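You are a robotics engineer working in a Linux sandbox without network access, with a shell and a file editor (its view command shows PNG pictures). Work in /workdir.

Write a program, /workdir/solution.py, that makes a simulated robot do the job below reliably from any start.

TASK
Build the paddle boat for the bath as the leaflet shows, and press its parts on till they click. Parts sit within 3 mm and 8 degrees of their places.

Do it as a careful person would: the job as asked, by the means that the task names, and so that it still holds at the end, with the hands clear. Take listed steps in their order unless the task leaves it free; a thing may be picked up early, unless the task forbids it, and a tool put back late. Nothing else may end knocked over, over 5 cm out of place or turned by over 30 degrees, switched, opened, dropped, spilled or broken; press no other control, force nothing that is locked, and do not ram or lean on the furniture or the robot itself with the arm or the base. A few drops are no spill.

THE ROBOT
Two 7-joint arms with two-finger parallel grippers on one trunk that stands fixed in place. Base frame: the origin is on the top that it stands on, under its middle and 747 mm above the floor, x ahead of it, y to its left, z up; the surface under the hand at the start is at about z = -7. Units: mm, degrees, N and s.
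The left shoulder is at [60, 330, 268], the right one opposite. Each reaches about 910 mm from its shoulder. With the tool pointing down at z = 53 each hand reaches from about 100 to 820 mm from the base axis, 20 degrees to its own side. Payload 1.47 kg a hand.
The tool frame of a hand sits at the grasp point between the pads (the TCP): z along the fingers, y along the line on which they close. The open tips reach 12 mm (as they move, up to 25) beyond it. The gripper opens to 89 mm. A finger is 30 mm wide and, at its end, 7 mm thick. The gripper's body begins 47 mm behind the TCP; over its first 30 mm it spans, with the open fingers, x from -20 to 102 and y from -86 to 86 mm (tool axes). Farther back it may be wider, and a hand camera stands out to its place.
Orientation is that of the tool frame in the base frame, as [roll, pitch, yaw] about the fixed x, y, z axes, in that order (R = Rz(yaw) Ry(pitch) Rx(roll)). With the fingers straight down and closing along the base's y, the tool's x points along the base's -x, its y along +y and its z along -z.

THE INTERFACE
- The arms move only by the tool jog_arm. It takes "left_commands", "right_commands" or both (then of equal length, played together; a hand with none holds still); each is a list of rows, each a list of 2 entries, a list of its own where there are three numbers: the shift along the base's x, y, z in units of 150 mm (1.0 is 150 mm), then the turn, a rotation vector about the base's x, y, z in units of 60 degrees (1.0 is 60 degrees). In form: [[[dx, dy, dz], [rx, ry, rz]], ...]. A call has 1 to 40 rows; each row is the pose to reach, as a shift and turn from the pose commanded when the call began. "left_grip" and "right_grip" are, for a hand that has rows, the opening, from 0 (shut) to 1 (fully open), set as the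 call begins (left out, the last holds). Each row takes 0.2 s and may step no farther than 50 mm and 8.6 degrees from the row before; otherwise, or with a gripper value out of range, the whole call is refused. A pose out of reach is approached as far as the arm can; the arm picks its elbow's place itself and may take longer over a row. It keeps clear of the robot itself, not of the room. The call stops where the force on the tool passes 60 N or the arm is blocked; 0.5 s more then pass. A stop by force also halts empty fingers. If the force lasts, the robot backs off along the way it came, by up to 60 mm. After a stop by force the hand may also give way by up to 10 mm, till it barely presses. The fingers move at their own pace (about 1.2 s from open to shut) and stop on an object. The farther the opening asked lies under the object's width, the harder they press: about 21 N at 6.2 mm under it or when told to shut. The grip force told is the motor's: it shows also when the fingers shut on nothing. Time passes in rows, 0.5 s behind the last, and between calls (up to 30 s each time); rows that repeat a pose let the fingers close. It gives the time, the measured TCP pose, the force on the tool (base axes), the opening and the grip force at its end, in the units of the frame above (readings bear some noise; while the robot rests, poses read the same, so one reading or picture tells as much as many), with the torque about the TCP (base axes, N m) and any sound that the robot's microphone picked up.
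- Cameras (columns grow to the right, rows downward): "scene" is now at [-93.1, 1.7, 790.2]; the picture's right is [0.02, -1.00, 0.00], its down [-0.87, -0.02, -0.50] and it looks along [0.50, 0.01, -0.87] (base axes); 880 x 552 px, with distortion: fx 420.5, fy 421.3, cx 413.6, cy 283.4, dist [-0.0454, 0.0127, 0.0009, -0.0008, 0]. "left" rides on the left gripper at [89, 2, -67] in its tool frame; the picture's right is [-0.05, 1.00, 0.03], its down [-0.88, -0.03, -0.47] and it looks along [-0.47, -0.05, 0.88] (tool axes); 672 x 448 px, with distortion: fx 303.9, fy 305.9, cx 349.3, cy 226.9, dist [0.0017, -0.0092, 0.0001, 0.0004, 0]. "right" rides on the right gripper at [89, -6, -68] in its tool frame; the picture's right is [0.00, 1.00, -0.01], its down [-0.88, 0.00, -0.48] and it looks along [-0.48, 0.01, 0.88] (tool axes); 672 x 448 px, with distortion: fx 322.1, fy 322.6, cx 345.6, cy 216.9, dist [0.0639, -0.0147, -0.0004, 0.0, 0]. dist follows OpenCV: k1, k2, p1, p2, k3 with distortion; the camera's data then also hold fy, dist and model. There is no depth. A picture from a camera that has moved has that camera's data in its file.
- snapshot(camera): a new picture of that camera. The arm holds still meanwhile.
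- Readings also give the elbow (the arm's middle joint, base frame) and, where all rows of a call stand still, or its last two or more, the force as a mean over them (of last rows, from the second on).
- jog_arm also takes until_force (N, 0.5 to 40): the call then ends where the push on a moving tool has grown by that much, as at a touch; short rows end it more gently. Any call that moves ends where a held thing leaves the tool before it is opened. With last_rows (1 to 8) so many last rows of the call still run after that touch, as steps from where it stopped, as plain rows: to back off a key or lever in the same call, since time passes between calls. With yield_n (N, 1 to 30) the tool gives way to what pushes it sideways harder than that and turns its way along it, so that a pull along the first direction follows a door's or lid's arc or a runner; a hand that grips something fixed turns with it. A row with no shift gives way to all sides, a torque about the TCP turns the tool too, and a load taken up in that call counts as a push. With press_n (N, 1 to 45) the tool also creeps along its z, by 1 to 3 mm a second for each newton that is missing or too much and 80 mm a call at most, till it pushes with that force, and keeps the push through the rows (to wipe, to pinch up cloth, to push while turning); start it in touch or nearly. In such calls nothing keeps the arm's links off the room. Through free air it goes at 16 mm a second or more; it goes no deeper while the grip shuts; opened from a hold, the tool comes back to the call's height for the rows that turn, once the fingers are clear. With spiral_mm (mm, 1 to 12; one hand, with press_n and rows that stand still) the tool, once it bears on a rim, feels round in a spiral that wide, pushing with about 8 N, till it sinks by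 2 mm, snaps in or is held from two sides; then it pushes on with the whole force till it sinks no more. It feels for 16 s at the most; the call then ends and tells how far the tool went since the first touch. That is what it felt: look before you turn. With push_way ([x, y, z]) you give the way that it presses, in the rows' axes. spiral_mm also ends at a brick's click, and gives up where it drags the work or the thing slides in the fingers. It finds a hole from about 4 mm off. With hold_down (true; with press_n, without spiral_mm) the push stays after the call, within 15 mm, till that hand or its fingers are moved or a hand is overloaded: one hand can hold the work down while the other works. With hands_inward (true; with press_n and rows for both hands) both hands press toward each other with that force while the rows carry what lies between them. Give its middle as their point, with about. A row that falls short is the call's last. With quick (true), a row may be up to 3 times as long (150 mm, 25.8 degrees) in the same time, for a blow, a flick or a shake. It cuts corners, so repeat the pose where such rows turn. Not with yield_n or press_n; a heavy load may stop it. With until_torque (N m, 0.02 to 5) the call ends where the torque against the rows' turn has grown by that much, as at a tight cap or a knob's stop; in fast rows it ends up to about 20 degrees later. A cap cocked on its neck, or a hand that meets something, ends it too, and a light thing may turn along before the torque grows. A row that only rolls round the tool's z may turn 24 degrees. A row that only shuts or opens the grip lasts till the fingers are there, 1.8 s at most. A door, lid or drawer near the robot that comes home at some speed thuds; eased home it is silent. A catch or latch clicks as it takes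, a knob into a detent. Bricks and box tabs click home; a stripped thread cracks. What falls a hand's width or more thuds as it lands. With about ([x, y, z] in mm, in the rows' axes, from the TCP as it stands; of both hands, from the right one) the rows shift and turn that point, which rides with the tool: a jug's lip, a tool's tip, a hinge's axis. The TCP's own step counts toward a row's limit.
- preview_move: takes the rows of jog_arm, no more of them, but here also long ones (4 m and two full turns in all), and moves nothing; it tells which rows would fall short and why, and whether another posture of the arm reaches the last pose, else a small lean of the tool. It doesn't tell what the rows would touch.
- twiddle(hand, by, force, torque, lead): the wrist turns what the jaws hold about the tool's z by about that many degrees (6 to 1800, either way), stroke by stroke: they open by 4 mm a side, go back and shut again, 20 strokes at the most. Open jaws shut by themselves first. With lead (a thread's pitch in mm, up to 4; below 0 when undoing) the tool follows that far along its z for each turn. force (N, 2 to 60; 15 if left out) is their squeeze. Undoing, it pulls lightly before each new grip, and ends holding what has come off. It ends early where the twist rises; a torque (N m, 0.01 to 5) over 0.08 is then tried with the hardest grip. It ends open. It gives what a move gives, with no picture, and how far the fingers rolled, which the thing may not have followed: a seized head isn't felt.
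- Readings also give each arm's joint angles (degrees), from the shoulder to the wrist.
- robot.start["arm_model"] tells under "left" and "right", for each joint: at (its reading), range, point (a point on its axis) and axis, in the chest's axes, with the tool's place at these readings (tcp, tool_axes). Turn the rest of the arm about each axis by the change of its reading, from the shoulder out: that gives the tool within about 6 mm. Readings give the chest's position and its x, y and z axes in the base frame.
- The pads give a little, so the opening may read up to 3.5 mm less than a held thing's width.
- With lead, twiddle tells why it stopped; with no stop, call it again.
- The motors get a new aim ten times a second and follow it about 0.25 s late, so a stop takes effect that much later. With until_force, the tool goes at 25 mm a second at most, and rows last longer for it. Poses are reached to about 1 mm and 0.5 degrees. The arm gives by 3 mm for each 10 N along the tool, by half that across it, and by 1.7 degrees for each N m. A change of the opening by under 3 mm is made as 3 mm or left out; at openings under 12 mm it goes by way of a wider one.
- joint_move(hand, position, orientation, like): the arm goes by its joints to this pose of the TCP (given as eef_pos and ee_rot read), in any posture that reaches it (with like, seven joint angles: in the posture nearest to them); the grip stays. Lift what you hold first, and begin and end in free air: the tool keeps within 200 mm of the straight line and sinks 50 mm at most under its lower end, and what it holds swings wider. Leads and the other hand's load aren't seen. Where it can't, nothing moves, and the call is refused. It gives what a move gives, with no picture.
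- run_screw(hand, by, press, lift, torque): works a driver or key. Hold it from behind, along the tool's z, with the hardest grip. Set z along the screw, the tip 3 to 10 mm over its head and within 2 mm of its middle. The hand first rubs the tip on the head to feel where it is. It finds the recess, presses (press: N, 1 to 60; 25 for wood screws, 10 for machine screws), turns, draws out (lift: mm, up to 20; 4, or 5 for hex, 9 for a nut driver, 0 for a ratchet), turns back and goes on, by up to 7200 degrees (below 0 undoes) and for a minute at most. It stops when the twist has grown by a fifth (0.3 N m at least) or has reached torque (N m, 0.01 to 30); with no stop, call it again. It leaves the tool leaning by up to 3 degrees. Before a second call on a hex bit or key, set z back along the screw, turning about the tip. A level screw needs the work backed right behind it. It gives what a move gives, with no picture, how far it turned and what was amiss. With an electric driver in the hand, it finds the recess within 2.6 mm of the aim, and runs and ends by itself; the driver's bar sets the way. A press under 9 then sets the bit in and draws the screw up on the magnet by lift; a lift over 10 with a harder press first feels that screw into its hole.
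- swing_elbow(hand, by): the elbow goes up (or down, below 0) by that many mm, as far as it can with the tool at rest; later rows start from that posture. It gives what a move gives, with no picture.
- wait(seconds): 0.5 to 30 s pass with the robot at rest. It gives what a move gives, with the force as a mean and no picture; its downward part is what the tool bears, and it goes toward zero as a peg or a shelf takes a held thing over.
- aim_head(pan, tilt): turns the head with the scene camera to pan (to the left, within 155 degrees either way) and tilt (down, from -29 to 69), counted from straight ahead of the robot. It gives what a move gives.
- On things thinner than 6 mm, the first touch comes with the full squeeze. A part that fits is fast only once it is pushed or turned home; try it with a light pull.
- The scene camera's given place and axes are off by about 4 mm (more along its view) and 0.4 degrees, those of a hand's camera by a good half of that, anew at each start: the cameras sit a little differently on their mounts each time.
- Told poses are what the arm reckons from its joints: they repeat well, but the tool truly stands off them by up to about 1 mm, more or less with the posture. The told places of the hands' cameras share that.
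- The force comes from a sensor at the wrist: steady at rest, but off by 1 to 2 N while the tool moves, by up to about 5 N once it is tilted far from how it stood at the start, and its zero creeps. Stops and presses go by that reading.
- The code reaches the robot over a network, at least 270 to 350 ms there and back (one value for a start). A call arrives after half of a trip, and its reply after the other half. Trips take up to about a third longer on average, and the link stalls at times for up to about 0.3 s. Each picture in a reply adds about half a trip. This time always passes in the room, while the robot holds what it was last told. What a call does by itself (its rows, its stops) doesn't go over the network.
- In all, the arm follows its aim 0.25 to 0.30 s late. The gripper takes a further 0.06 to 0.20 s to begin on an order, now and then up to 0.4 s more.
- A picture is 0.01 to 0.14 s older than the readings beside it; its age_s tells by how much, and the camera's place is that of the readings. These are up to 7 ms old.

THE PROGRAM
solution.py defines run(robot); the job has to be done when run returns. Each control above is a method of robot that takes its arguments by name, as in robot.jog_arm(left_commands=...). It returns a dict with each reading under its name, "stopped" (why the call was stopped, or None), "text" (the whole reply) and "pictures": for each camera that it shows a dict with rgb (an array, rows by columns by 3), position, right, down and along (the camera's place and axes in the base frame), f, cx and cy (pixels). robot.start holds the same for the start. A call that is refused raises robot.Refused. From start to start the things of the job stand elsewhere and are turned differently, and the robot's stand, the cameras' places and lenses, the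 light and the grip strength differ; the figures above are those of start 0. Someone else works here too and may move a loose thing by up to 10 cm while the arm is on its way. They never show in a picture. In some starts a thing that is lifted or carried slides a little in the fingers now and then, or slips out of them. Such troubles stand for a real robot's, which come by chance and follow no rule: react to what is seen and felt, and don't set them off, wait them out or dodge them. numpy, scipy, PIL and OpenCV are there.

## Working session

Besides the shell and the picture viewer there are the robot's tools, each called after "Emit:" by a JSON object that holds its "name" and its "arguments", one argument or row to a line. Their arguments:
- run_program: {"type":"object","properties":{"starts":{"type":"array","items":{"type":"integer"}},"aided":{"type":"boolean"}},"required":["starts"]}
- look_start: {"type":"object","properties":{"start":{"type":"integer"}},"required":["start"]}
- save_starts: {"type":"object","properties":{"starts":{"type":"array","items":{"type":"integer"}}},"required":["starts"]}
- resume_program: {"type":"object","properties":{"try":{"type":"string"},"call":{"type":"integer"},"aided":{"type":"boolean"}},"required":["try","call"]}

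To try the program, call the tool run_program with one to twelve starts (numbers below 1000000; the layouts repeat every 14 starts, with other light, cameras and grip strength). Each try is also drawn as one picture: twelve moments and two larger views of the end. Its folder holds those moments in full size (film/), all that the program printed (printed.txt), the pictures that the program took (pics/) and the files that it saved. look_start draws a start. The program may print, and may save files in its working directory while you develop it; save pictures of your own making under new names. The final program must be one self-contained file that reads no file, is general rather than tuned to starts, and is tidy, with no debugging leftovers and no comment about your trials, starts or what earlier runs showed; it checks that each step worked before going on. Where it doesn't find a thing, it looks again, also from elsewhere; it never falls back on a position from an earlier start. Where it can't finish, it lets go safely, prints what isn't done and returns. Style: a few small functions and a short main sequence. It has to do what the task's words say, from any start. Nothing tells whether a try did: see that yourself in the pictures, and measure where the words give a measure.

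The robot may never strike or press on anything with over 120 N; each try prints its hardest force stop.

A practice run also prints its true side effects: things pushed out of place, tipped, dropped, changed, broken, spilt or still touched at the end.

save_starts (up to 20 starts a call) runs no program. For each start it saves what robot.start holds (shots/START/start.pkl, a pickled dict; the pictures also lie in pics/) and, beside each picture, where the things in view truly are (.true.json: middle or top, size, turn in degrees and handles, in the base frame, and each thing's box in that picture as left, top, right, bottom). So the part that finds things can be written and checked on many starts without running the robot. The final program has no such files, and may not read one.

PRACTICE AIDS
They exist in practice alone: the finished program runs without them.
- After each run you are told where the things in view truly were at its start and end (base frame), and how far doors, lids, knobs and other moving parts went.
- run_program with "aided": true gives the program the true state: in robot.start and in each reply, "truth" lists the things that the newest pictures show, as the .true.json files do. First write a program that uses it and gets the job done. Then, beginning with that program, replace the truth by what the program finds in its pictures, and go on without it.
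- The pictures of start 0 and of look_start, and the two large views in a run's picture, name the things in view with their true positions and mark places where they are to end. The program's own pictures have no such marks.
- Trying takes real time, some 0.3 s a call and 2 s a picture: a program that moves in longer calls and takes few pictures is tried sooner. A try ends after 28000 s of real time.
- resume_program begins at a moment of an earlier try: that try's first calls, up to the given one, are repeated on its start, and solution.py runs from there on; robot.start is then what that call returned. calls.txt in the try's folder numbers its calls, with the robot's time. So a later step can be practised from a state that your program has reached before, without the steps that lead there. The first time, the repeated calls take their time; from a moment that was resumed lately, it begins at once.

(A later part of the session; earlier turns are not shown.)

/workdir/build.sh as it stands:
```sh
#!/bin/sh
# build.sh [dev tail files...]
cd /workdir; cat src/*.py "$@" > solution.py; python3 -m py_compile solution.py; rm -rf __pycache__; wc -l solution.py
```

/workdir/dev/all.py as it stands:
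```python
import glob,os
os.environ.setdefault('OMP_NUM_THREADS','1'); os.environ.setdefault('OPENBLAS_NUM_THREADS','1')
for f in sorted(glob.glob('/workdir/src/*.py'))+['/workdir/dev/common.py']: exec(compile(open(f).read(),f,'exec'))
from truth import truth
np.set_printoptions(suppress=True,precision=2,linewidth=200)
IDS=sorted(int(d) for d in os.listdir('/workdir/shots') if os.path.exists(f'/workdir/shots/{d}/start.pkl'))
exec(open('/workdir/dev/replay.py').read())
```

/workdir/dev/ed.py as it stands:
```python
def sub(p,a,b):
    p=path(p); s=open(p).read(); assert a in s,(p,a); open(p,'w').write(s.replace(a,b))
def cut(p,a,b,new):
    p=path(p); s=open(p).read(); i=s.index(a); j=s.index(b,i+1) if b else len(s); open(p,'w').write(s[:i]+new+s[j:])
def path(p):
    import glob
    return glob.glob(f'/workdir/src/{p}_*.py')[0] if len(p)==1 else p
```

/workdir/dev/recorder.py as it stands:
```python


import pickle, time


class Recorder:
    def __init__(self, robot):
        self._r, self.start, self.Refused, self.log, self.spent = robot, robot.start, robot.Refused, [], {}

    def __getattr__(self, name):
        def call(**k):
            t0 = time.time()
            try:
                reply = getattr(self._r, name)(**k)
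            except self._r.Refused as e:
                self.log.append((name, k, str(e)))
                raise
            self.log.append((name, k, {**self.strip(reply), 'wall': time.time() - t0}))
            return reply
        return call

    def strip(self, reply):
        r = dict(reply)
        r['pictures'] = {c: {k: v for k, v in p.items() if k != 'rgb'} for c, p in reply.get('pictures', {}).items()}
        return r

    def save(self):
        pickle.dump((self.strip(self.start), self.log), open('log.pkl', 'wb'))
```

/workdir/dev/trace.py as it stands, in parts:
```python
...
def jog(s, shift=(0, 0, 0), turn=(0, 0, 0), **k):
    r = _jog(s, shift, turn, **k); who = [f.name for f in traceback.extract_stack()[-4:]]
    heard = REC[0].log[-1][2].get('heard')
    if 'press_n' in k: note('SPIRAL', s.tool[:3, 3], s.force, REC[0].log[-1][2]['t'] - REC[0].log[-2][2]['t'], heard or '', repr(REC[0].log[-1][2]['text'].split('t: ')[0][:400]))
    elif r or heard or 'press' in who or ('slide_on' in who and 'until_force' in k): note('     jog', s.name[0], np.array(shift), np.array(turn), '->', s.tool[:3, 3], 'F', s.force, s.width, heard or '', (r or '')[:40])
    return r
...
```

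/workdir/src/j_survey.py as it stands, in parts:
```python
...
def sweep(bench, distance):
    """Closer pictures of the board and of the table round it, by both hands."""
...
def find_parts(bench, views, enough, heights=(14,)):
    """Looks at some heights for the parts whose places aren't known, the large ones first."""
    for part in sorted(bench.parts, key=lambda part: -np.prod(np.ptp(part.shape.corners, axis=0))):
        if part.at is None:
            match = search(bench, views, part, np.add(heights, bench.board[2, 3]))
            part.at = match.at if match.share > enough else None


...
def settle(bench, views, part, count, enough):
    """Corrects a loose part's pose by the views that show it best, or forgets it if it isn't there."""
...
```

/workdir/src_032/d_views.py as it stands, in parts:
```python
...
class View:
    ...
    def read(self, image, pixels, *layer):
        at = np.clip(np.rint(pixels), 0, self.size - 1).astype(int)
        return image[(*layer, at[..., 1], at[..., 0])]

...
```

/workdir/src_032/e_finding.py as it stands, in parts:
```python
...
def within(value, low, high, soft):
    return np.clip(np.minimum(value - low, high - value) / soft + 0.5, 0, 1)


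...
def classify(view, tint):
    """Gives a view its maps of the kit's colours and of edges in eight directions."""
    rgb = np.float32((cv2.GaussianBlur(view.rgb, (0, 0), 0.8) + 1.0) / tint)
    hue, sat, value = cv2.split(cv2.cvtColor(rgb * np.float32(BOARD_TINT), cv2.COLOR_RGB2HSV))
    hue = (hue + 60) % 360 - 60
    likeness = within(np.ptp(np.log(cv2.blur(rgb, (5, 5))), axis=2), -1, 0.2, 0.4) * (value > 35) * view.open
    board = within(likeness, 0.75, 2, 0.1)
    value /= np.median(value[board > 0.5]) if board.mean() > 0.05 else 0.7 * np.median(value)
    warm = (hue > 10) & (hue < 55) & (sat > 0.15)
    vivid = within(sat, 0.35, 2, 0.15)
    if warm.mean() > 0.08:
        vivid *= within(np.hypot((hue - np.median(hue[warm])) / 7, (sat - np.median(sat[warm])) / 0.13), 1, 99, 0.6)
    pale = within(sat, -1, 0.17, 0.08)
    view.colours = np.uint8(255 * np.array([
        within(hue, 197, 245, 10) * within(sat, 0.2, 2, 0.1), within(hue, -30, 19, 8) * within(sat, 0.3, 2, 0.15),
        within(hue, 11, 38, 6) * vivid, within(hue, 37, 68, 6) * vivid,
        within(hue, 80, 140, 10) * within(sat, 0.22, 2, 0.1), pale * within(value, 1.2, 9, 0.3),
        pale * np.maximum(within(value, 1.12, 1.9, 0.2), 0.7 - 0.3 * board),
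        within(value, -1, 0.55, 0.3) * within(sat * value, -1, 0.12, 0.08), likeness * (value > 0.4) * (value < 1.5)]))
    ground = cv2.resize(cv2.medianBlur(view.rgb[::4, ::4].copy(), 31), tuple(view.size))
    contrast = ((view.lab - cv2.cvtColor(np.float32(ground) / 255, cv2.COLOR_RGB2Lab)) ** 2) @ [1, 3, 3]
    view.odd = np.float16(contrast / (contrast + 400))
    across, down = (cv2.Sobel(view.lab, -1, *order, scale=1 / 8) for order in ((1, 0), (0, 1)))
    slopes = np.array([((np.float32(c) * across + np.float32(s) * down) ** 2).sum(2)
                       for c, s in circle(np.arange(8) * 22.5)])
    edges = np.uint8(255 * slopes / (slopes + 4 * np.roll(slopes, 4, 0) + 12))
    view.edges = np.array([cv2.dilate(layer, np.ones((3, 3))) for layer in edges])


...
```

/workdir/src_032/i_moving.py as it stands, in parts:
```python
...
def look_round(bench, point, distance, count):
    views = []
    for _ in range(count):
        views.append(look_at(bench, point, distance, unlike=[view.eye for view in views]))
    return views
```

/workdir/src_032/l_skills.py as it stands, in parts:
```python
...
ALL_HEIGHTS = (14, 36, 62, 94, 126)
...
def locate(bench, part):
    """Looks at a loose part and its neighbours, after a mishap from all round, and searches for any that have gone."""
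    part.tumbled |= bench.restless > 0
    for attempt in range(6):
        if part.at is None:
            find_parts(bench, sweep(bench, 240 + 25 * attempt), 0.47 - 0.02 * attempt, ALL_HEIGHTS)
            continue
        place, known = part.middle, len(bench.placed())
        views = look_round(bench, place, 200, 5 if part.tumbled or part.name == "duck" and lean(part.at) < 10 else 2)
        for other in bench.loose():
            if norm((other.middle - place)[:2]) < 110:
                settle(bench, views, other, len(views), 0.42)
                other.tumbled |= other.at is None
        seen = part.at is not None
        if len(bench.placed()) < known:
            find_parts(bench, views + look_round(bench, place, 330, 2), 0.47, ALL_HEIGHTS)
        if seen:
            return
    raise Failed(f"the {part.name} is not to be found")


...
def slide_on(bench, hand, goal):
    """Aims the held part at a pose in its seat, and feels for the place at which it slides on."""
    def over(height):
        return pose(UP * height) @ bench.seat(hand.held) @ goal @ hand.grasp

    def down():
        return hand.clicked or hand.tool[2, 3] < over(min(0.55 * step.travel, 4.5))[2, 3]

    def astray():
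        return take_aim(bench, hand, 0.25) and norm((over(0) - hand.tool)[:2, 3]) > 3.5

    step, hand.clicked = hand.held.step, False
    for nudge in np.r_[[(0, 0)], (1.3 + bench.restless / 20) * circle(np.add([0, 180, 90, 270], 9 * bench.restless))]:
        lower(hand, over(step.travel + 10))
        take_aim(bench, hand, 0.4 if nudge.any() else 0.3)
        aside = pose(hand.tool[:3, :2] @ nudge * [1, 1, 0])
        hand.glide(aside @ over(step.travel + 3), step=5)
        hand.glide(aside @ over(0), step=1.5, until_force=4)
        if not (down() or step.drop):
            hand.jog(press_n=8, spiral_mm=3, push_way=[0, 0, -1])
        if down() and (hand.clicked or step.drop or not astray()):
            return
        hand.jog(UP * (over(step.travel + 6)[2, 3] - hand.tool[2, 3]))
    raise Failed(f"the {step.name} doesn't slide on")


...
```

```bash
cd /workdir && cat src/g_hand.py src/h_bench.py src/i_moving.py
```

```text
# ---------------------------------------------------------------- the robot

class Hand:
    """One arm with its gripper and camera. The readings are shared with the other hand."""

    def __init__(self, robot, name, readings):
        self.robot, self.name, self.readings = robot, name, readings
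        chest = pose(readings["chest position"])
        chest[:3, :3] = np.transpose(readings["chest axes"])
        self.arm = Arm(readings["arm_model"][name], chest)
        self.told_mount = self.mount = inverse(self.tool) @ View(readings["pictures"][name]).camera
        self.tint, self.clicked = BOARD_TINT, False
        self.other = self.held = self.grasp = None

    def read(self, what):
        return np.array(self.readings[f"{self.name}_{what}"], float)

    @property
    def tool(self):
        return pose(self.read("eef_pos"), Rotation.from_euler("xyz", self.read("ee_rot"), True).as_rotvec(True))

    @property
    def posture(self):
        return self.read("joint angles")

    @property
    def width(self):
        return float(self.read("gripper_width"))

    @property
    def force(self):
        return self.read("wrist_force")

    def call(self, control, **arguments):
        try:
            reply = getattr(self.robot, control)(**arguments)
        except self.robot.Refused as refusal:
            raise Failed(str(refusal)) from refusal
        self.readings.update(reply)
        for sound in str(reply.get("heard")).split(", "):
            self.clicked = {"snap": True, "pop": False}.get(sound, self.clicked)
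        return reply["stopped"]

    def jog(self, shift=(0, 0, 0), turn=(0, 0, 0), step=25, opening=None, **options):
        """A straight move from the commanded pose, by so many mm a row."""
        count = int(np.clip(np.ceil(max(norm(shift) / step, norm(turn) / 6)), 1, 40))
        whole = np.array([np.divide(shift, 150), np.divide(turn, 60)])
        options[f"{self.name}_commands"] = [(whole * (k + 1) / count).tolist() for k in range(count)]
        if opening is not None:
            options[f"{self.name}_grip"] = float(np.clip(opening / FULL_OPENING, 0, 1))
        return self.call("jog_arm", **options)

    def glide(self, target, **options):
        return self.jog(*between(self.tool, target), **options)

    def swing(self, posture):
        """A move by the joints or, if that is refused, along the same way in straight pieces."""
        tools = self.arm.forward(np.linspace(self.posture, posture, 7)[1:])[0]
        angles = Rotation.from_matrix(tools[-1, :3, :3]).as_euler("xyz", True)
        try:
            stopped = self.call("joint_move", hand=self.name, position=tools[-1, :3, 3].tolist(),
                                orientation=angles.tolist(), like=posture.tolist())
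        except Failed:
            stopped = any(self.glide(tool) or max(apart(self.tool, tool)) > 15 for tool in tools)
        if stopped:
            raise Failed(f"the {self.name} arm is held up")

    def picture(self):
        view = View(self.robot.snapshot(camera=self.name)["pictures"][self.name])
        view.hand, view.tool = self, view.camera @ inverse(self.told_mount)
        own, other = (hand_boxes(hand.width, hand.width) + [[-1], [1]] for hand in (self, self.other))
        balls = np.r_[self.arm.balls(self.posture, 0)[0, :9], self.other.arm.balls(self.other.posture, 0)[0, :-7]]
        view.fingers = apply(view.tool, box_corners(own[:3]))
        view.robot = [*view.fingers, *apply(self.other.tool, box_corners(other)),
                      *(ball[:3] + ball[3] * unit(grid(*[[-1, 0, 1]] * 3)) for ball in balls)]
        return self.develop(view)

    def develop(self, view):
        """Applies what is known of the camera to one of its views, and leaves the robot out of it."""
        view.camera = view.tool @ self.mount
        view.cover(view.robot)
        classify(view, self.tint)
        return view

    def calibrate(self, views):
        """Learns where the camera really sits from the open fingers, which stay sharp in a blend of views."""
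        blend = copy.copy(views[0])
        blend.camera, blend.lab = self.told_mount, np.mean([view.lab for view in views], axis=0)
        blend.cover([grid([-18, 18], [-70, 70], [-42, -24])])
        fits = [fit([blend], OPEN_FINGERS, pose(shift), (4, 4, 4, 0, 0, 0, 0), spans=(12, 8, 5, 3, 2, 2),
                    silhouette=True) for shift in grid([-3, 3], [-4, 0, 4], [-3, 3])]
        at, share = max(fits, key=lambda pair: pair[1])
        if share > 0.5:
            self.mount = inverse(at) @ self.told_mount


# ---------------------------------------------------------------- what stands where

UNSEEN_HEIGHT = 240
POST = [(0, 0, z, 58 if z < 60 else 46) for z in range(0, 850, 20)] + [(45, 0, 85, 40), (45, 0, 110, 40)]


class Part:
    def __init__(self, name, step=None):
        self.name, self.step, self.kind = name, step, KINDS[name]
        self.shape, self.at = Shape(SOLIDS[name]), None
        self.mounted = self.tumbled = False

    @property
    def middle(self):
        return apply(self.at, self.shape.middle)

    def imagined(self, at):
        twin = copy.copy(self)
        twin.at = at
        return twin


class Bench:
    """The hands and all that is known of the things on the table."""

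    def __init__(self, robot):
        readings = dict(robot.start)
        self.robot, self.hands = robot, [Hand(robot, name, readings) for name in HANDS]
        self.hands[0].other, self.hands[1].other = self.hands[::-1]
        self.parts = [Part("hull")] + [Part(step.name, step) for step in STEPS]
        self.hull, self.wheel = (part for part in self.parts if part.name in ("hull", "wheel"))
        self.scale = 1.0
        self.board = self.leaflet = None
        self.random, self.restless = np.random.default_rng(0), 0

    def seat(self, part):
        return self.hull.at @ pose(np.multiply(part.step.place, self.scale))

    def joined(self):
        return [part for part in self.parts if part.mounted and not part.step.drop]

    def boat(self):
        """The hull with all that has clicked onto it, as one part."""
        boat = self.hull.imagined(self.hull.at)
        fitted = [moved(solid, part.step.place) for part in self.joined() for solid in SOLIDS[part.name]]
        boat.shape = Shape(SOLIDS["hull"] + fitted, self.scale)
        return boat

    def move_boat(self, at):
        """Notes a new pose for the hull and what is on it; one that is scaled resizes the kit."""
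        growth = norm(at[:3, 0])
        at = at @ np.diag([1 / growth] * 3 + [1])
        self.scale *= growth
        for part in self.parts:
            if abs(growth - 1) > 1e-6:
                part.shape = Shape(SOLIDS[part.name], self.scale)
            if part.mounted:
                part.at = at @ inverse(self.hull.at) @ part.at
        self.hull.at = at

    def placed(self, without=()):
        return [part for part in self.parts if part.at is not None and part not in without]

    def loose(self):
        return [part for part in self.placed([self.hull]) if not part.mounted]

    def things(self, without=()):
        """Shapes and poses of all that may hide something."""
        leaflet = [] if self.leaflet is None else [(LEAFLET, self.leaflet)]
        return [(part.shape, part.at) for part in self.placed(without)] + leaflet

    def inside_board(self, points):
        """How far some points lie within the board's edges."""
        return (BOARD_SIZE[:2] / 2 - np.abs(apply(inverse(self.board), points)[..., :2])).min(-1)

    def ground(self, points, margin=0):
        return self.board[2, 3] - BOARD_SIZE[2] * (self.inside_board(points) < -margin)

    def over_boat(self, places):
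        """Whether some places are in or above the hull."""
        x, y, z = apply(inverse(self.hull.at), places).T / self.scale
        return (np.abs(x) < 130) & (np.abs(y) < 45) & (z > 25)

    def levels(self, place):
        """The heights on which a part near a place may rest."""
        ground = np.unique([self.ground(place, margin) for margin in (-30, 30)])
        return place[2] - np.array([33, 25, 17, 9]) if self.over_boat(place) else ground

    def grounded(self, shape, at):
        """A pose raised or lowered onto the board or the table, if the shape nearly rests on one."""
        corners = apply(at, shape.corners)
        rise = min(((self.ground(corners, margin) - corners[:, 2]).max() for margin in (-20, -6, 0, 8)), key=abs)
        return pose(UP * rise * (rise > -4)) @ at

    def behind_leaflet(self, points):
        along, behind, height = apply(inverse(self.leaflet), points).T
        return (behind > 0.5 * height + 4) & (np.abs(along) < 215)

    def likelihood(self, places):
        """How likely a loose part is to lie at some places: near the board and not in or behind something."""
        aboard = self.over_boat(places)
        free = ~self.behind_leaflet(places) & ((places[:, 2] < self.board[2, 3] + 25) | aboard)
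        for base in [np.zeros(3)] + [hand.arm.shoulder for hand in self.hands]:
            free &= np.maximum(places[:, 0] - base[0], np.abs(places[:, 1] - base[1])) > (75 if base.any() else 60)
        for part in self.placed():
            free &= ~part.shape.holds(apply(inverse(part.at), places), 4) | (aboard & (part is self.hull))
        return free * np.exp(np.minimum(self.inside_board(places), 0) / 250)

    def taken(self, part, at):
        """Whether a part in some pose would be inside another one or behind the leaflet."""
        skin = apply(at, part.shape.skin)
        beside = [part, self.hull] if self.over_boat(skin.mean(0)) else [part]
        inside = [other.shape.holds(apply(inverse(other.at), skin)) for other in self.placed(beside)]
        return np.mean([self.behind_leaflet(skin), *inside], axis=1).max() > 0.2

    def obstacles(self, without=()):
        """Points with radii that cover the parts, the leaflet, the table past the board and the head's post."""
        points = [np.insert(apply(part.at, part.shape.skin[::16]), 3, 0, 1) for part in self.placed(without)]
        if self.leaflet is not None:
            sheet = grid(np.linspace(-210, 210, 29), np.linspace(0, 300, 21), [-11])
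            stand = grid(np.linspace(-200, 200, 15), range(30, 190, 25), [-8])
            clutter = apply(self.leaflet, grid(range(510, 720, 50), range(-440, 70, 50), [20]))
            clutter = clutter[cdist(clutter, [part.middle for part in self.placed()]).min(1) > 85]
            points += [np.c_[apply(self.leaflet @ pose(turn=(60, 0, 0)), sheet), np.maximum(4 + sheet[:, 1] / 9, 9)],
                       np.insert(apply(self.leaflet, stand), 3, 22, 1), np.insert(clutter, 3, 40, 1)]
        return np.concatenate([POST, *points])


class Space:
    """What one arm has to keep clear of: for its hand, maps of heights that are widened by some margins."""

    CORNER, SIZE, MARGINS = np.array([-300, -1000]), (1400, 2000), (0, 1, 2, 3, 5, 12)

    def __init__(self, bench, hand, other_posture, without=()):
        self.arm, self.floor = hand.arm, UNSEEN_HEIGHT + 40 if bench.leaflet is None else 50
        self.balls, self.other_arm = bench.obstacles(without), hand.other.arm.balls(other_posture, hand.other.width)[0]
        self.column = self.arm.balls(hand.posture, 0)[0, :4]
        self.feet = np.array([(*(each.arm.shoulder - 200 * UP), 81) for each in bench.hands])
        heights = self.height_map(bench, np.r_[self.balls, self.column, self.other_arm[:4]], without)
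        self.maps = [cv2.dilate(heights, cv2.getStructuringElement(cv2.MORPH_ELLIPSE, (2 * margin + 1,) * 2))
                     for margin in self.MARGINS]

    def cells(self, x, y):
        return tuple(np.int32(np.clip(v - low + 0.5, 0, size - 1)) for v, low, size in
                     zip((x, y), np.float32(self.CORNER), self.SIZE))

    def height_map(self, bench, balls, without):
        heights = np.zeros(self.SIZE, np.float32)
        if bench.board is not None:
            corners = apply(bench.board, (BOARD_SIZE / 2 + 3) * [(1, 1, 0), (1, -1, 0), (-1, -1, 0), (-1, 1, 0)])
            heights += bench.board[2, 3] - BOARD_SIZE[2]
            cv2.fillConvexPoly(heights, np.c_[self.cells(*corners.T[:2])[::-1]], bench.board[2, 3])
        for x, y, z, radius in sorted(balls[balls[:, 3] > 0], key=lambda ball: ball[2] + ball[3]):
            cv2.circle(heights, self.cells(x, y)[::-1], int(radius), z + radius, -1)
        for part in bench.placed(without):
            x, y, z = np.float32(apply(part.at, part.shape.dust)).T
            np.maximum.at(heights, self.cells(x, y), z)
        return heights

    def hand_gaps(self, tools, points, levels=slice(None)):
        """For each tool pose, how high some points of the hand stay above each of some maps."""
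        gaps, points = [], np.float32(np.insert(points, 3, 1, 1).T)
        for some in np.array_split(np.float32(tools), len(tools) // 200 + 1):
            rows, columns = self.cells(some[:, 0] @ points, some[:, 1] @ points)
            cells, z = rows * self.SIZE[1] + columns, some[:, 2] @ points
            gaps.append([(z - heights.take(cells)).min(1) for heights in self.maps[levels]])
        return np.hstack(gaps).T

    def link_gaps(self, postures, width):
        """For each posture, how far the links stay from things and the table, and the arm from the robot."""
        return np.array([(ball_gap(own[:-7], self.balls), (own[:-7, 2] - own[:-7, 3]).min(),
                          ball_gap(own, self.other_arm), ball_gap(own[-7:-4], self.column),
                          ball_gap(own[-2:], self.feet))
                         for own in self.arm.balls(postures, width)[:, 6:]]).reshape(-1, 5)

    def leeway(self, postures, width, load=(), tight=False):
        """By how much a hand with its load and the links exceed the distances that they keep on their way."""
        tools, points = self.arm.forward(postures)[0], np.array([*box_points(hand_boxes(width, width)), *load])
        return np.c_[self.hand_gaps(tools, points, slice(1, 4 if tight else None, 2)) - 15,
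                     self.link_gaps(postures, width) - 12,
                     (tools[:, 2, :3] @ points.T).min(1) + tools[:, 2, 3] - self.floor]


# ---------------------------------------------------------------- getting about

PARKED = np.array([-40.0, -30, 0, 130, 0, 60, 0])
JOINT_SWEEP = np.array([1, 1, 0.6, 0.8, 0.45, 0.45, 0.2])
LONGEST_SWING = [60] * 6 + [170]
DOWN = pose(turn=(0, 180, 0))


def least(options):
    """Of some tuples that begin with a cost, the one that costs least."""
    return min(options, key=lambda option: option[0])


def cheapest(costs, extra, batch):
    """The index with about the least sum of its cost and of an extra cost that is dear to compute, and that sum."""
    best, lowest, order = 0, np.inf, np.argsort(costs)
    for k, start in enumerate(range(0, len(order), batch)):
        some = order[start:start + batch]
        some = some[costs[some] < lowest * 0.98 ** k]
        if not len(some):
            break
        totals = costs[some] + extra(some)
        if totals.min() < lowest:
            best, lowest = some[totals.argmin()], totals.min()
    return best, lowest


def route(bench, hand, goal, tight=False):
    """Postures that lead to a goal, each in a straight line of the joints from the last and clear of all.

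    Near either end, the way may be as narrow as it is at that end. A tight way takes more detours and less room.
    """
    arm, space = hand.arm, Space(bench, hand, hand.other.posture)
    load = apply(inverse(hand.grasp), hand.held.shape.skin) if hand.held else ()
    swivel = (goal - hand.posture) * np.eye(7)[0]
    ends = np.array([hand.posture, goal, (hand.posture + goal) / 2, hand.posture + swivel, goal - swivel])
    raised = [arm.solve(pose(UP * z) @ arm.forward(ends)[0], ends)[0] for z in (40, 110, 210, 320)]
    folded = np.where([1, 0, 0, 0, 0, 0, 1], ends, PARKED)
    scattered = ends[:2] + bench.random.uniform(-12, 12, (12 * tight, 2, 7)) / JOINT_SWEEP
    stops = np.r_[ends, np.clip(np.concatenate([*raised, folded, *scattered]), arm.low, arm.high)]
    at_ends, places = space.leeway(ends[:2], hand.width, load, tight), arm.forward(ends[:2])[0][:, :3, 3]

    def shortfall(a, b):
        way = np.linspace(stops[a], stops[b], int(np.abs((stops[a] - stops[b]) * JOINT_SWEEP).max()) + 3)
        near_end = cdist(arm.forward(way)[0][:, :3, 3], places) < (240 if tight else 80)
        allowed = (near_end[..., None] * (at_ends - 3)).min(1, initial=0)
        return (allowed - space.leeway(way, hand.width, load, tight)).max()

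    lengths, checked = cdist(stops * JOINT_SWEEP, stops * JOINT_SWEEP) + 25, set()
    while (before := dijkstra(lengths, indices=0, return_predecessors=True)[1])[1] >= 0:
        path = [1]
        while path[0]:
            path.insert(0, before[path[0]])
        legs = set(itertools.pairwise(path)) - checked
        if not legs:
            return stops[path]
        checked |= legs
        for leg in legs:
            short = shortfall(*leg)
            lengths[leg] = (lengths[leg] + 1000 * (short > 0)) * (short < 9)
    if tight:
        raise Failed(f"no free way for the {hand.name} arm")
    return route(bench, hand, goal, True)


def travel(bench, hand, goal):
    if np.abs(goal - hand.posture).max() < 0.5:
        return
    for start, stop in itertools.pairwise(route(bench, hand, goal)):
        for posture in np.linspace(start, stop, int(np.max(np.abs(stop - start) / LONGEST_SWING)) + 2)[1:]:
            hand.swing(posture)


def park(bench, hand):
    """Folds an arm away to its side, after the other one if that is in its way."""
    if np.abs(hand.posture - PARKED).max() > 10:
        try:
            travel(bench, hand, PARKED)
        except Failed:
            for each in (hand.other, hand):
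                travel(bench, each, PARKED)


def viewpoint(bench, hand, point, distance, unlike):
    """The best posture from which a hand's camera sees a point, and its cost."""
    yaw, tilt, farther = grid(range(0, 360, 20), [-10, 8, 28, 48, 66], [1, 1.3, 1.8]).T
    tools = np.array([pose(point) @ yawed(a) @ DOWN @ pose(turn=(0, t, 0)) @
                      pose(-apply(hand.mount, UP * distance * k)) for a, t, k in zip(yaw, tilt, farther)])
    postures, miss = hand.arm.solve(tools)
    cameras = tools @ hand.mount
    costs = ((tilt - 28) / 14) ** 2 + 50 * (farther - 1) + hand.arm.strain(postures)
    costs += 0.15 * norm((postures - hand.posture) * JOINT_SWEEP, axis=1)
    for eye in unlike:
        costs += 40 * np.exp(-(norm(unit(point - eye) - cameras[:, :3, 2], axis=1) / (0.3 + len(unlike) / 10)) ** 2)
    clear = (Space(bench, hand, PARKED).leeway(postures, hand.width) > 10).all(1)
    screens = [(shape, at) for shape, at in bench.things() if norm(apply(at, shape.middle) - point) > 20]
    best, cost = cheapest(np.where((miss < 1) & clear, costs, np.inf),
                          lambda some: [30 * hidden(eye, point[None], screens)[0] for eye in cameras[some, :3, 3]], 8)
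    return cost, hand, postures[best]


def look_at(bench, point, distance, hands=None, unlike=()):
    """A picture of a point, by the hand that gets there best, and from another side than some eyes."""
    cost, hand, posture = least(viewpoint(bench, hand, point, distance, unlike) for hand in hands or bench.hands)
    if cost == np.inf:
        raise Failed("no place to look from")
    park(bench, hand.other)
    travel(bench, hand, posture)
    return hand.picture()


def look_round(bench, point, distance, count):
    views = []
    for _ in range(count):
        views.append(look_at(bench, point, distance, unlike=[view.eye for view in views]))
    return views
```

```bash
cd /workdir && cat dev/t76.py dev/t91.py dev/t93.py; ls runs | tail -50
```

```text
# the whole survey again from a run's recorded views
exec(open('dev/all.py').read())
for run in sys.argv[1:]:
    S=pickle.load(open(f'runs/{run}/states.pkl','rb')); c0=min(S); t0=time.time()
    b,V=load_views(run,range(len(snaps_before(run,c0,99))))
    overview=lambda b:V[:10]; sweep=lambda b,d:[v.hand.develop(v) for v in V[10:-3]]; look_round=lambda *a:[v.hand.develop(v) for v in V[-3:]]
    _s=search; calls=[]
    def search(b,v,p,l):
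        m=_s(b,v,p,l); calls.append((p.name,m.share)); return m
    survey(b); search=_s; T=all_truth(V); out=[]
    for p in b.parts[1:]:
        e,t=truth_error(p,T)
        if e is None: out.append(p.name+(' LOST' if p.at is None else ' no truth'))
        elif norm(e)>2.8 or abs(lean(p.at)-t['tilt'])>7: out.append(f"{p.name} {e.round(1)} L{lean(p.at):.0f}/{t['tilt']}")
    print(run,f'{time.time()-t0:.0f}s',out,'weak',[f'{n}{s:.2f}' for n,s in calls[:15] if s<SURE],'again',[f'{n}{s:.2f}' for n,s in calls[15:]],flush=True)
exec(open('dev/all.py').read())
run,name,call,n=sys.argv[1],sys.argv[2],int(sys.argv[3]),int(sys.argv[4])
cs=snaps_before(run,call,n); b=view_at(run,cs[0])[0]; V=[view_at(run,c)[1] for c in cs]
t=[t for t in all_truth(V) if name in t['name']][0]; print(t,[h.tint for h in b.hands],b.scale); c=np.array(t['centre']); p=[p for p in b.parts if p.name==name and not p.mounted][0]; p.at=None
m=match_near(b,V,p,c,n); print(m.share,m.at is not None and (truth_error(p.imagined(m.at),[t])[0],fit(V,p.shape,m.at,(1,1,1,0,0,0,0),b.things([p]))[1],[colour_share(v,p.shape,m.at,np.zeros((1,2)),b.things([p]))[0] for v in V]))
ims=[]
for v in V:
    x,y=v.project(c)[0].astype(int)
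    cols=np.flatnonzero(np.bincount(p.shape.skin_colours)[:BOARD] > 0.08 * len(p.shape.skin))
    im=v.rgb[...,::-1].copy(); cv2.circle(im,(int(x),int(y)),int(p.shape.radius*330/norm(c-v.eye)),(255,0,255),1)
    ims.append(cv2.resize(np.vstack([im,np.dstack([v.colours[cols].max(0)]*3)]),None,fx=.6,fy=.6)); print(v.hand.name,(v.colours[BOARD]>190).mean())
cv2.imwrite('v/a.png',np.hstack(ims))
import glob,re,numpy as np,collections
v=lambda s:np.array(s.split(),float)
R=collections.defaultdict(list); N=collections.Counter()
for f in sorted(glob.glob('runs/*/trace.txt')):
    run=f.split('/')[1]
    if run<'022': continue
    L=open(f).read().split('\n'); name=aim=None
    for i,l in enumerate(L):
        if 'CHECKPOINT' in l: name=l.split()[-1]
        if m:=re.search(r'  aim \[(.*?)\]',l): aim=v(m[1]); N[name]+=1
        if m:=re.search(r'SPIRAL \[(.*?)\] \[(.*?)\] (\S+) (\w*)',l):
            t=re.search(r'-> \[(.*?)\]',L[i-1]); p=v(m[1]); t=v(t[1])
            yaw=[float(v(re.findall(r'\[(.*?)\]',x)[-2])[2]) for x in L[i:i+10] if 'fit_boat' in x and 'err' in x][:2]
            R[name].append(f"{t[2]-aim[2]:.1f}>{p[2]-aim[2]:.1f}/{np.linalg.norm((p-t)[:2]):.1f}/{float(m[3]):.0f}s{'!' if m[4] else ''}"+(f'(y{sum(yaw):.0f})' if abs(sum(yaw))>1.5 else ''))
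for n in N: print(n,N[n],len(R[n]),*R[n],'\n')
019_start0
020_start0
021_start0
021_start19
021_start25
021_start27
022_start21
022_start22
022_start25
022_start27
022_start29
022_start31
022_start32
022_start34
023_start16
023_start22
023_start29
024_start25
025_start29
026_start21
027_start30
027_start33
027_start38
027_start39
027_start40
027_start43
027_start46
027_start48
028_start0
028_start1
028_start21
028_start32
029_start44
029_start45
029_start49
029_start50
029_start52
029_start55
029_start60
029_start84
030_start55
031_start45
032_start47
032_start53
032_start54
032_start57
032_start59
032_start62
032_start69
032_start98
```

```bash
cd /workdir && python3 dev/t93.py; cat dev/trace.py; cat dev/tail_x.py; cat dev/tail_all.py
```

```text
ballast 36 0 

cabin 33 4 5.8>0.5/1.5/16s 5.7>5.2/3.5/17s 6.0>5.3/3.2/17s 5.7>1.1/2.2/17s 

wheel 28 0 

clip 87 60 5.9>2.5/0.3/18s 4.0>-0.7/0.6/2s! 4.4>-0.7/1.2/3s! 5.1>4.4/3.5/18s(y-5) 4.6>4.0/4.0/18s 4.3>4.2/4.1/18s 4.5>4.4/3.8/18s 4.6>4.3/2.6/18s 4.4>4.1/4.1/18s 4.3>4.2/4.1/18s 4.2>4.2/4.5/18s 4.3>4.1/4.8/18s 5.9>4.7/3.7/18s(y-9) 5.5>4.7/3.0/18s(y-4) 5.3>4.7/3.8/18s(y-5) 5.8>4.7/4.0/18s(y-9) 5.0>4.4/4.0/18s(y-10) 4.6>4.2/3.8/18s(y-10) 5.0>4.8/4.2/18s(y-10) 4.8>4.7/3.9/18s(y-5) 4.9>1.0/4.6/10s 6.2>5.4/2.6/18s(y-7) 5.5>4.8/2.2/18s(y-6) 5.5>4.7/2.2/18s(y-6) 5.2>4.4/2.5/18s(y-6) 5.1>4.4/2.3/18s(y-4) 5.0>4.5/2.4/18s(y-3) 5.0>4.7/2.4/18s(y-6) 5.0>4.7/2.0/17s(y-5) 5.2>4.5/2.9/18s(y-2) 4.1>-1.9/1.1/3s! 3.3>-1.9/0.6/2s! 3.9>-0.5/1.6/3s! 3.8>-0.5/0.1/3s! 4.5>0.5/1.9/17s 4.6>0.8/2.9/17s 3.8>-1.9/2.9/3s(y-3) 5.7>2.1/1.8/18s 3.8>0.7/4.0/18s 4.7>0.5/2.3/17s 4.6>1.0/3.9/18s 4.8>0.5/3.0/18s 4.1>-1.0/0.6/3s! 3.3>-1.3/0.3/2s! 4.5>0.1/3.3/18s 4.3>-0.3/0.1/4s! 3.5>0.3/1.5/18s 3.9>0.9/3.1/18s 4.5>-0.3/1.5/17s 4.3>-0.1/2.9/18s 3.7>-0.2/1.7/18s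 3.4>0.1/3.3/18s 3.8>0.4/3.2/18s(y2) 4.7>0.0/0.7/3s! 4.9>0.8/2.0/18s 3.9>0.9/4.6/18s 6.2>2.9/1.0/18s(y7) 5.8>0.0/0.8/2s! 4.6>1.5/3.3/18s 5.3>1.6/0.5/18s 

vent 53 31 5.9>0.0/3.5/18s 5.7>-1.3/0.4/3s! 6.5>0.3/0.3/4s 5.9>-0.2/0.9/2s! 6.0>0.0/1.1/3s! 6.0>-0.1/1.8/4s! 5.6>0.2/0.0/3s 5.7>0.3/1.9/3s 5.6>0.5/2.6/18s(y-2) 5.8>0.4/1.8/3s 6.0>1.0/2.4/18s(y-6) 6.7>1.0/2.0/3s 5.1>-1.1/0.2/2s! 5.7>1.0/3.2/17s 5.9>1.0/4.3/18s 5.1>-1.1/0.5/2s! 5.1>-0.9/0.5/3s! 4.6>-1.0/1.7/3s! 5.9>0.9/1.2/3s 5.3>0.7/0.9/3s 6.5>0.3/0.4/2s 6.5>0.6/0.5/2s 6.9>1.5/0.5/3s 6.2>1.1/1.4/3s 6.6>1.0/2.4/18s 5.1>-0.1/2.6/18s 6.4>1.0/0.4/3s 5.5>1.0/2.2/18s 4.9>0.3/1.2/3s 4.8>-1.0/1.1/4s! 5.4>-1.2/1.2/4s! 

stack 25 19 6.9>-0.3/0.3/3s! 6.1>0.4/2.5/18s(y3) 7.3>1.5/0.6/3s 7.0>0.9/1.4/4s 6.0>-0.4/1.3/3s! 7.3>1.6/2.3/18s 7.2>1.5/0.7/3s 6.5>1.5/1.2/2s 6.8>1.7/0.6/3s 5.3>0.5/2.1/18s(y3) 6.1>0.9/3.0/18s 5.9>-0.3/1.9/3s! 6.2>-0.4/1.3/3s! 7.3>2.0/1.3/3s 5.5>-1.2/0.5/3s! 7.4>1.6/0.9/3s 7.6>1.5/0.5/2s! 6.4>0.4/1.3/4s 6.2>0.4/0.9/3s 

wheelhouse 24 8 5.4>-0.2/1.2/3s! 6.1>1.3/3.3/17s 5.8>0.4/2.4/2s! 5.4>1.0/4.6/18s 5.3>1.1/3.2/18s 5.9>1.8/4.3/18s 4.9>0.5/4.0/18s 5.4>1.5/2.2/18s 

ring 32 0 

crown 24 10 5.5>0.9/3.6/18s 5.9>1.3/3.0/18s(y3) 5.6>0.4/0.6/3s!(y-2) 5.5>1.9/2.0/18s 5.4>-0.3/0.7/3s! 5.4>0.8/3.0/18s(y4) 5.3>0.1/0.6/3s! 6.6>0.3/0.9/4s! 5.8>0.4/0.9/3s 5.5>0.6/2.1/18s(y2) 

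roof 24 12 3.7>0.6/3.0/18s 3.5>-0.8/0.4/2s! 4.9>1.2/1.9/17s 4.2>0.0/0.7/3s! 4.0>0.2/0.4/2s! 3.4>-0.5/0.8/2s! 3.8>-0.9/1.1/3s! 4.5>1.0/2.4/18s 4.1>0.4/2.2/18s 3.8>0.0/2.9/18s(y2) 10.8>10.5/2.8/18s(y-2) 3.9>0.5/3.3/18s(y2) 

duck 22 7 6.3>1.6/2.2/18s 7.4>0.8/1.3/2s! 6.4>1.2/4.4/18s(y3) 5.6>0.8/1.9/18s(y2) 6.9>1.7/0.9/3s 6.0>0.8/2.5/3s 6.4>1.5/1.7/18s 

mast 22 5 6.8>0.1/0.6/3s! 6.0>-0.6/1.0/3s! 6.5>1.3/1.0/2s 6.1>-0.2/2.1/18s 6.7>2.0/2.9/18s 

flag 22 13 9.9>1.2/2.7/18s 9.7>2.6/1.0/3s 5.4>1.1/2.4/17s 8.0>0.3/3.8/6s!(y-2) 7.0>-0.7/1.9/4s! 8.2>1.3/1.3/3s 9.3>1.4/0.8/3s 8.4>-0.1/3.2/18s 8.4>0.9/2.1/18s(y-2) 9.2>1.5/0.7/3s 10.3>1.6/1.1/3s! 8.3>1.5/0.8/3s 9.5>2.4/3.3/18s(y8) 



import sys, traceback
np.set_printoptions(suppress=True, precision=1, linewidth=200)
TRACE = open('trace.txt', 'w'); REC = []
NAMES={'boat hull':'hull','ballast block':'ballast','paddle wheel':'wheel','life ring':'ring','boat cabin':'cabin','axle clip':'clip','deck vent':'vent','wheelhouse':'wheelhouse','smokestack':'stack','wheelhouse roof':'roof','smokestack crown':'crown','duck captain':'duck','boat mast':'mast','boat flag':'flag'}
def note(*a):
    print(len(REC[0].log), *a, file=TRACE, flush=True)
def after(name, tell):
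    f = globals()[name]
    def g(*a, **k):
        r = f(*a, **k); tell(r, *a, **k); return r
    globals()[name] = g
def before(name, tell):
    f = globals()[name]
    def g(*a, **k):
        tell(*a, **k); return f(*a, **k)
    globals()[name] = g
def off(name, shape, at):
    T = next((r.get('truth', []) for n, a, r in REC[0].log[::-1] if n == 'snapshot'), [])
    c = apply(at, shape.middle * [name != 'duck', 1, 1]); ts = [t for t in T if NAMES.get(t['name']) == name and 'centre' in t]
    if not ts: return ''
    t = min(ts, key=lambda t: norm(c - t['centre'])); return f"err {c - t['centre']} lean {lean(at):.0f}/{t.get('tilt')}"
def told_refine(r, views, shape, at, *a, **k):
    who = sys._getframe(2).f_code.co_name
    if who in ('grip_part', 'fit_boat', 'settle', 'check_seated'):
        name = next((p.name for p in BENCH[0].parts if p.shape is shape), 'hull'); shape = BENCH[0].hull.shape if name == 'hull' else shape
        d, t = between(at, r.at @ np.diag([1 / norm(r.at[:3, 0])] * 3 + [1]))
        if who != 'settle' or r.share < 0.55 or norm(d) > 1.5: note('  ', who, name, f'{r.share:.2f}', d, t, off(name, shape, r.at))
after('refine', told_refine)
def told_fit(r, views, shape, at, *a, **k):
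    who = sys._getframe(3).f_code.co_name
    if 0:
        name = next((p.name for p in BENCH[0].parts if p.shape is shape), '?'); m = pose(shape.middle); d, t = between(at @ m, r[0] @ m); T = views[0].tool[:3, :3]
        note('  ', who, name, f'{r[1]:.2f}', d @ T, t @ T, off(name, shape, at))
after('fit', told_fit)
_fh = follow_held
def follow_held(b, h, v):
    global fit
    at, S, f = v.tool @ inverse(h.grasp), [], fit
    def fit(*a, **k):
        r = f(*a, **k); S.append(round(r[1] * 100)); return r
    try: _fh(b, h, v)
    finally:
        fit = f; now = v.tool @ inverse(h.grasp); d, t = between(at, now)
        note('  ', 'follow_held', h.held.name, f'{max(S) / 100:.2f}', d @ v.tool[:3, :3], t @ v.tool[:3, :3], off(h.held.name, h.held.shape, now))
def told_take(b, p, plan):
    if plan.hand: note('TAKE', p.name, plan.hand.name, f'cost {plan.cost:.0f} ({plan.pick.cost:.0f},{plan.place.cost:.0f}) lean {lean(-plan.pick.tool):.0f}/{lean(-plan.place.tool):.0f} w {plan.width:.1f}', p.middle, f'L{lean(p.at):.0f} ->', plan.goal[:3, 3], f'L{lean(plan.goal):.0f}', 't', plan.hand.readings['t'])
before('grip_part', told_take)
before('check_grip', lambda h, w: abs(h.width - w) > 1.5 and note('   width', h.width))
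def told_aim(r, b, h, n):
    f = sys._getframe(2)
    if f.f_code.co_name == 'slide_on': note('   aim', f.f_locals['over'](0)[:3, 3], r)
    if f.f_code.co_name == 'astray': note('   astray', (f.f_locals['over'](0) - h.tool)[:3, 3], r)
after('take_aim', told_aim)
_fb = fit_boat
def fit_boat(b, *a, **k):
    global fit
    at, S, f = b.hull.at, [], fit
    def fit(*a, **k):
        r = f(*a, **k); S.append(round(r[1] * 100)); return r
    try: return _fb(b, *a, **k)
    finally:
        fit = f; note('   fit_boat', f'{max(S) / 100:.2f}', S, *between(at, b.hull.at), off('hull', b.hull.shape, b.hull.at))
after('wheel_slide', lambda r, b: note('   WHEEL', round(r, 1), off('wheel', b.wheel.shape, b.wheel.at)))
after('search', lambda r, b, v, p, l: (r.share < SURE or len(l) > 1) and note('   search', p.name, len(v), f'{r.share:.2f}', r.at is not None and off(p.name, p.shape, r.at)))
before('hand_over', lambda b, p: note('   HANDOVER'))
_jog = Hand.jog
def jog(s, shift=(0, 0, 0), turn=(0, 0, 0), **k):
    r = _jog(s, shift, turn, **k); who = [f.name for f in traceback.extract_stack()[-4:]]
    heard = REC[0].log[-1][2].get('heard')
    if 'press_n' in k: note('SPIRAL', s.tool[:3, 3], s.force, REC[0].log[-1][2]['t'] - REC[0].log[-2][2]['t'], heard or '', repr(REC[0].log[-1][2]['text'].split('t: ')[0][:400]))
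    elif r or heard or 'press' in who or ('slide_on' in who and 'until_force' in k): note('     jog', s.name[0], np.array(shift), np.array(turn), '->', s.tool[:3, 3], 'F', s.force, s.width, heard or '', (r or '')[:40])
    return r
Hand.jog = jog
BENCH = []; FAILS = []; LIMIT = [99]
_init = Bench.__init__
def init(s, robot):
    _init(s, robot); BENCH[:] = [s]
Bench.__init__ = init
def fail_init(s, text):
    note('FAILED', text, [f.name for f in traceback.extract_stack()[-5:-1] if f.name != 'g']); Exception.__init__(s, text)
    if 'no place' not in text: FAILS.append(text); print(len(REC[0].log), text[:80])
Failed.__init__ = fail_init
STATES = {}
def checkpoint(b, tag):
    note('CHECKPOINT', tag)
    STATES[len(REC[0].log)] = copy.deepcopy((b.scale, b.board, b.leaflet, [(p.at, p.mounted) for p in b.parts], [(h.told_mount, h.mount, h.tint) for h in b.hands]))
    pickle.dump(STATES, open('states.pkl', 'wb')); REC[0].save()
    if len(FAILS) >= LIMIT[0]: raise Enough()
class Enough(BaseException): pass
before('mount', lambda b, p: checkpoint(b, p.name))
before('press_home', lambda b, p: note('   HOME'))
after('feel_level', lambda r, b: note('   level', off('hull', b.hull.shape, b.hull.at)))
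before('place_hull', lambda b: checkpoint(b, 'hull'))

def restore(robot, run, call):
    start, log = pickle.load(open(f'/workdir/runs/{run}/log.pkl', 'rb')); first = dict(start)
    for c, p in start['pictures'].items(): p['rgb'] = np.zeros((448, 672, 3), np.uint8)
    robot.start = first; b = Bench(robot)
    for n, a, r in log[:call]:
        if n != 'snapshot' and not isinstance(r, str): b.hands[0].readings.update(r)
    robot.log[:] = log[:call]; pickle.dump((run, call), open('resumed.pkl', 'wb'))
    s, b.board, b.leaflet, parts, hands = pickle.load(open(f'/workdir/runs/{run}/states.pkl', 'rb'))[call]
    b.move_boat(parts[0][0] @ np.diag([s] * 3 + [1]))
    for p, (a, m) in zip(b.parts, parts): p.at, p.mounted = a, m
    for h, v in zip(b.hands, hands): h.told_mount, h.mount, h.tint = v
    return b
def traced(body, limit=99):
    def go(robot):
        robot = Recorder(robot); REC[:] = [robot]; LIMIT[0] = limit; t0 = time.time()
        try:
            body(robot)
        except Enough:
            print('enough')
        finally:
            robot.save(); print('wall', round(time.time() - t0), 'cpu', round(time.process_time()), 'MB', __import__('resource').getrusage(0).ru_maxrss // 1024)
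    return go
CASES = [('029_start55', 835, 1), ('029_start45', 777, 1)]
def body(robot):
    def when(c): return [r for n, a, r in pickle.load(open(f'/workdir/runs/{c[0]}/log.pkl', 'rb'))[1][:c[1]] if n != 'snapshot' and not isinstance(r, str)][-1]
    t = robot.wait(seconds=0.5)['t']
    name, call, n = min(CASES, key=lambda c: abs(when(c)['t'] - t)); print(name, t)
    b = restore(robot, name, call)
    for p in [p for p in b.parts[1:] if not p.mounted][:n]:
        if p.at is not None and p.middle[2] > 60: p.at = resting(p.shape, p.at, [*p.middle[:2], b.board[2, 3]])
        persist(b, mount, p)
run = traced(body, 6)
run = traced(run, 12)
```

```bash
cd /workdir && python3 - <<'E'
exec(open('dev/ed.py').read())
sub('e','''        within(hue, 80, 140, 10) * within(sat, 0.22, 2, 0.1), pale * within(value, 1.2, 9, 0.3),
''','''        within(hue, 80, 140, 10) * within(sat, 0.22, 2, 0.1),
        pale * np.maximum(within(value, 1.2, 9, 0.3), (0.6 - 0.25 * board) * (value > 0.55)),
''')
sub('l','''    for attempt in range(6):
        if part.at is None:
            find_parts(bench, sweep(bench, 240 + 25 * attempt), 0.47 - 0.02 * attempt, ALL_HEIGHTS)
            continue''','''    for attempt in range(6):
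        enough = 0.47 - attempt * (0.02 + bench.restless / 1000)
        if part.at is None:
            find_parts(bench, sweep(bench, 240 + 25 * attempt), enough, ALL_HEIGHTS)
            continue''')
sub('l','settle(bench, views, other, len(views), 0.42)','settle(bench, views, other, len(views), enough - 0.05)')
sub('l','look_round(bench, place, 330, 2), 0.47, ALL_HEIGHTS)','look_round(bench, place, 330, 2), enough, ALL_HEIGHTS)')
sub('l','''        if not (down() or step.drop):
            hand.jog(press_n=8, spiral_mm=3, push_way=[0, 0, -1])
''','''        for feeling in ({}, {"spiral_mm": 3}):
            if not (down() or step.drop):
                hand.jog(press_n=8, push_way=[0, 0, -1], **feeling)
''')
sub('l','over(step.travel + 6)[2, 3]','over(step.travel + 12)[2, 3]')
E
./build.sh dev/recorder.py dev/trace.py dev/tail_all.py; (timeout 560 python3 dev/t76.py 032_start98 032_start54 > /tmp/a.txt 2>&1 &) ; timeout 560 python3 dev/t76.py 032_start47 032_start69 ; sleep 5; cat /tmp/a.txt
```

```text
2121 solution.py
032_start47 84s [] weak [] again []
032_start69 64s [] weak [] again []
```

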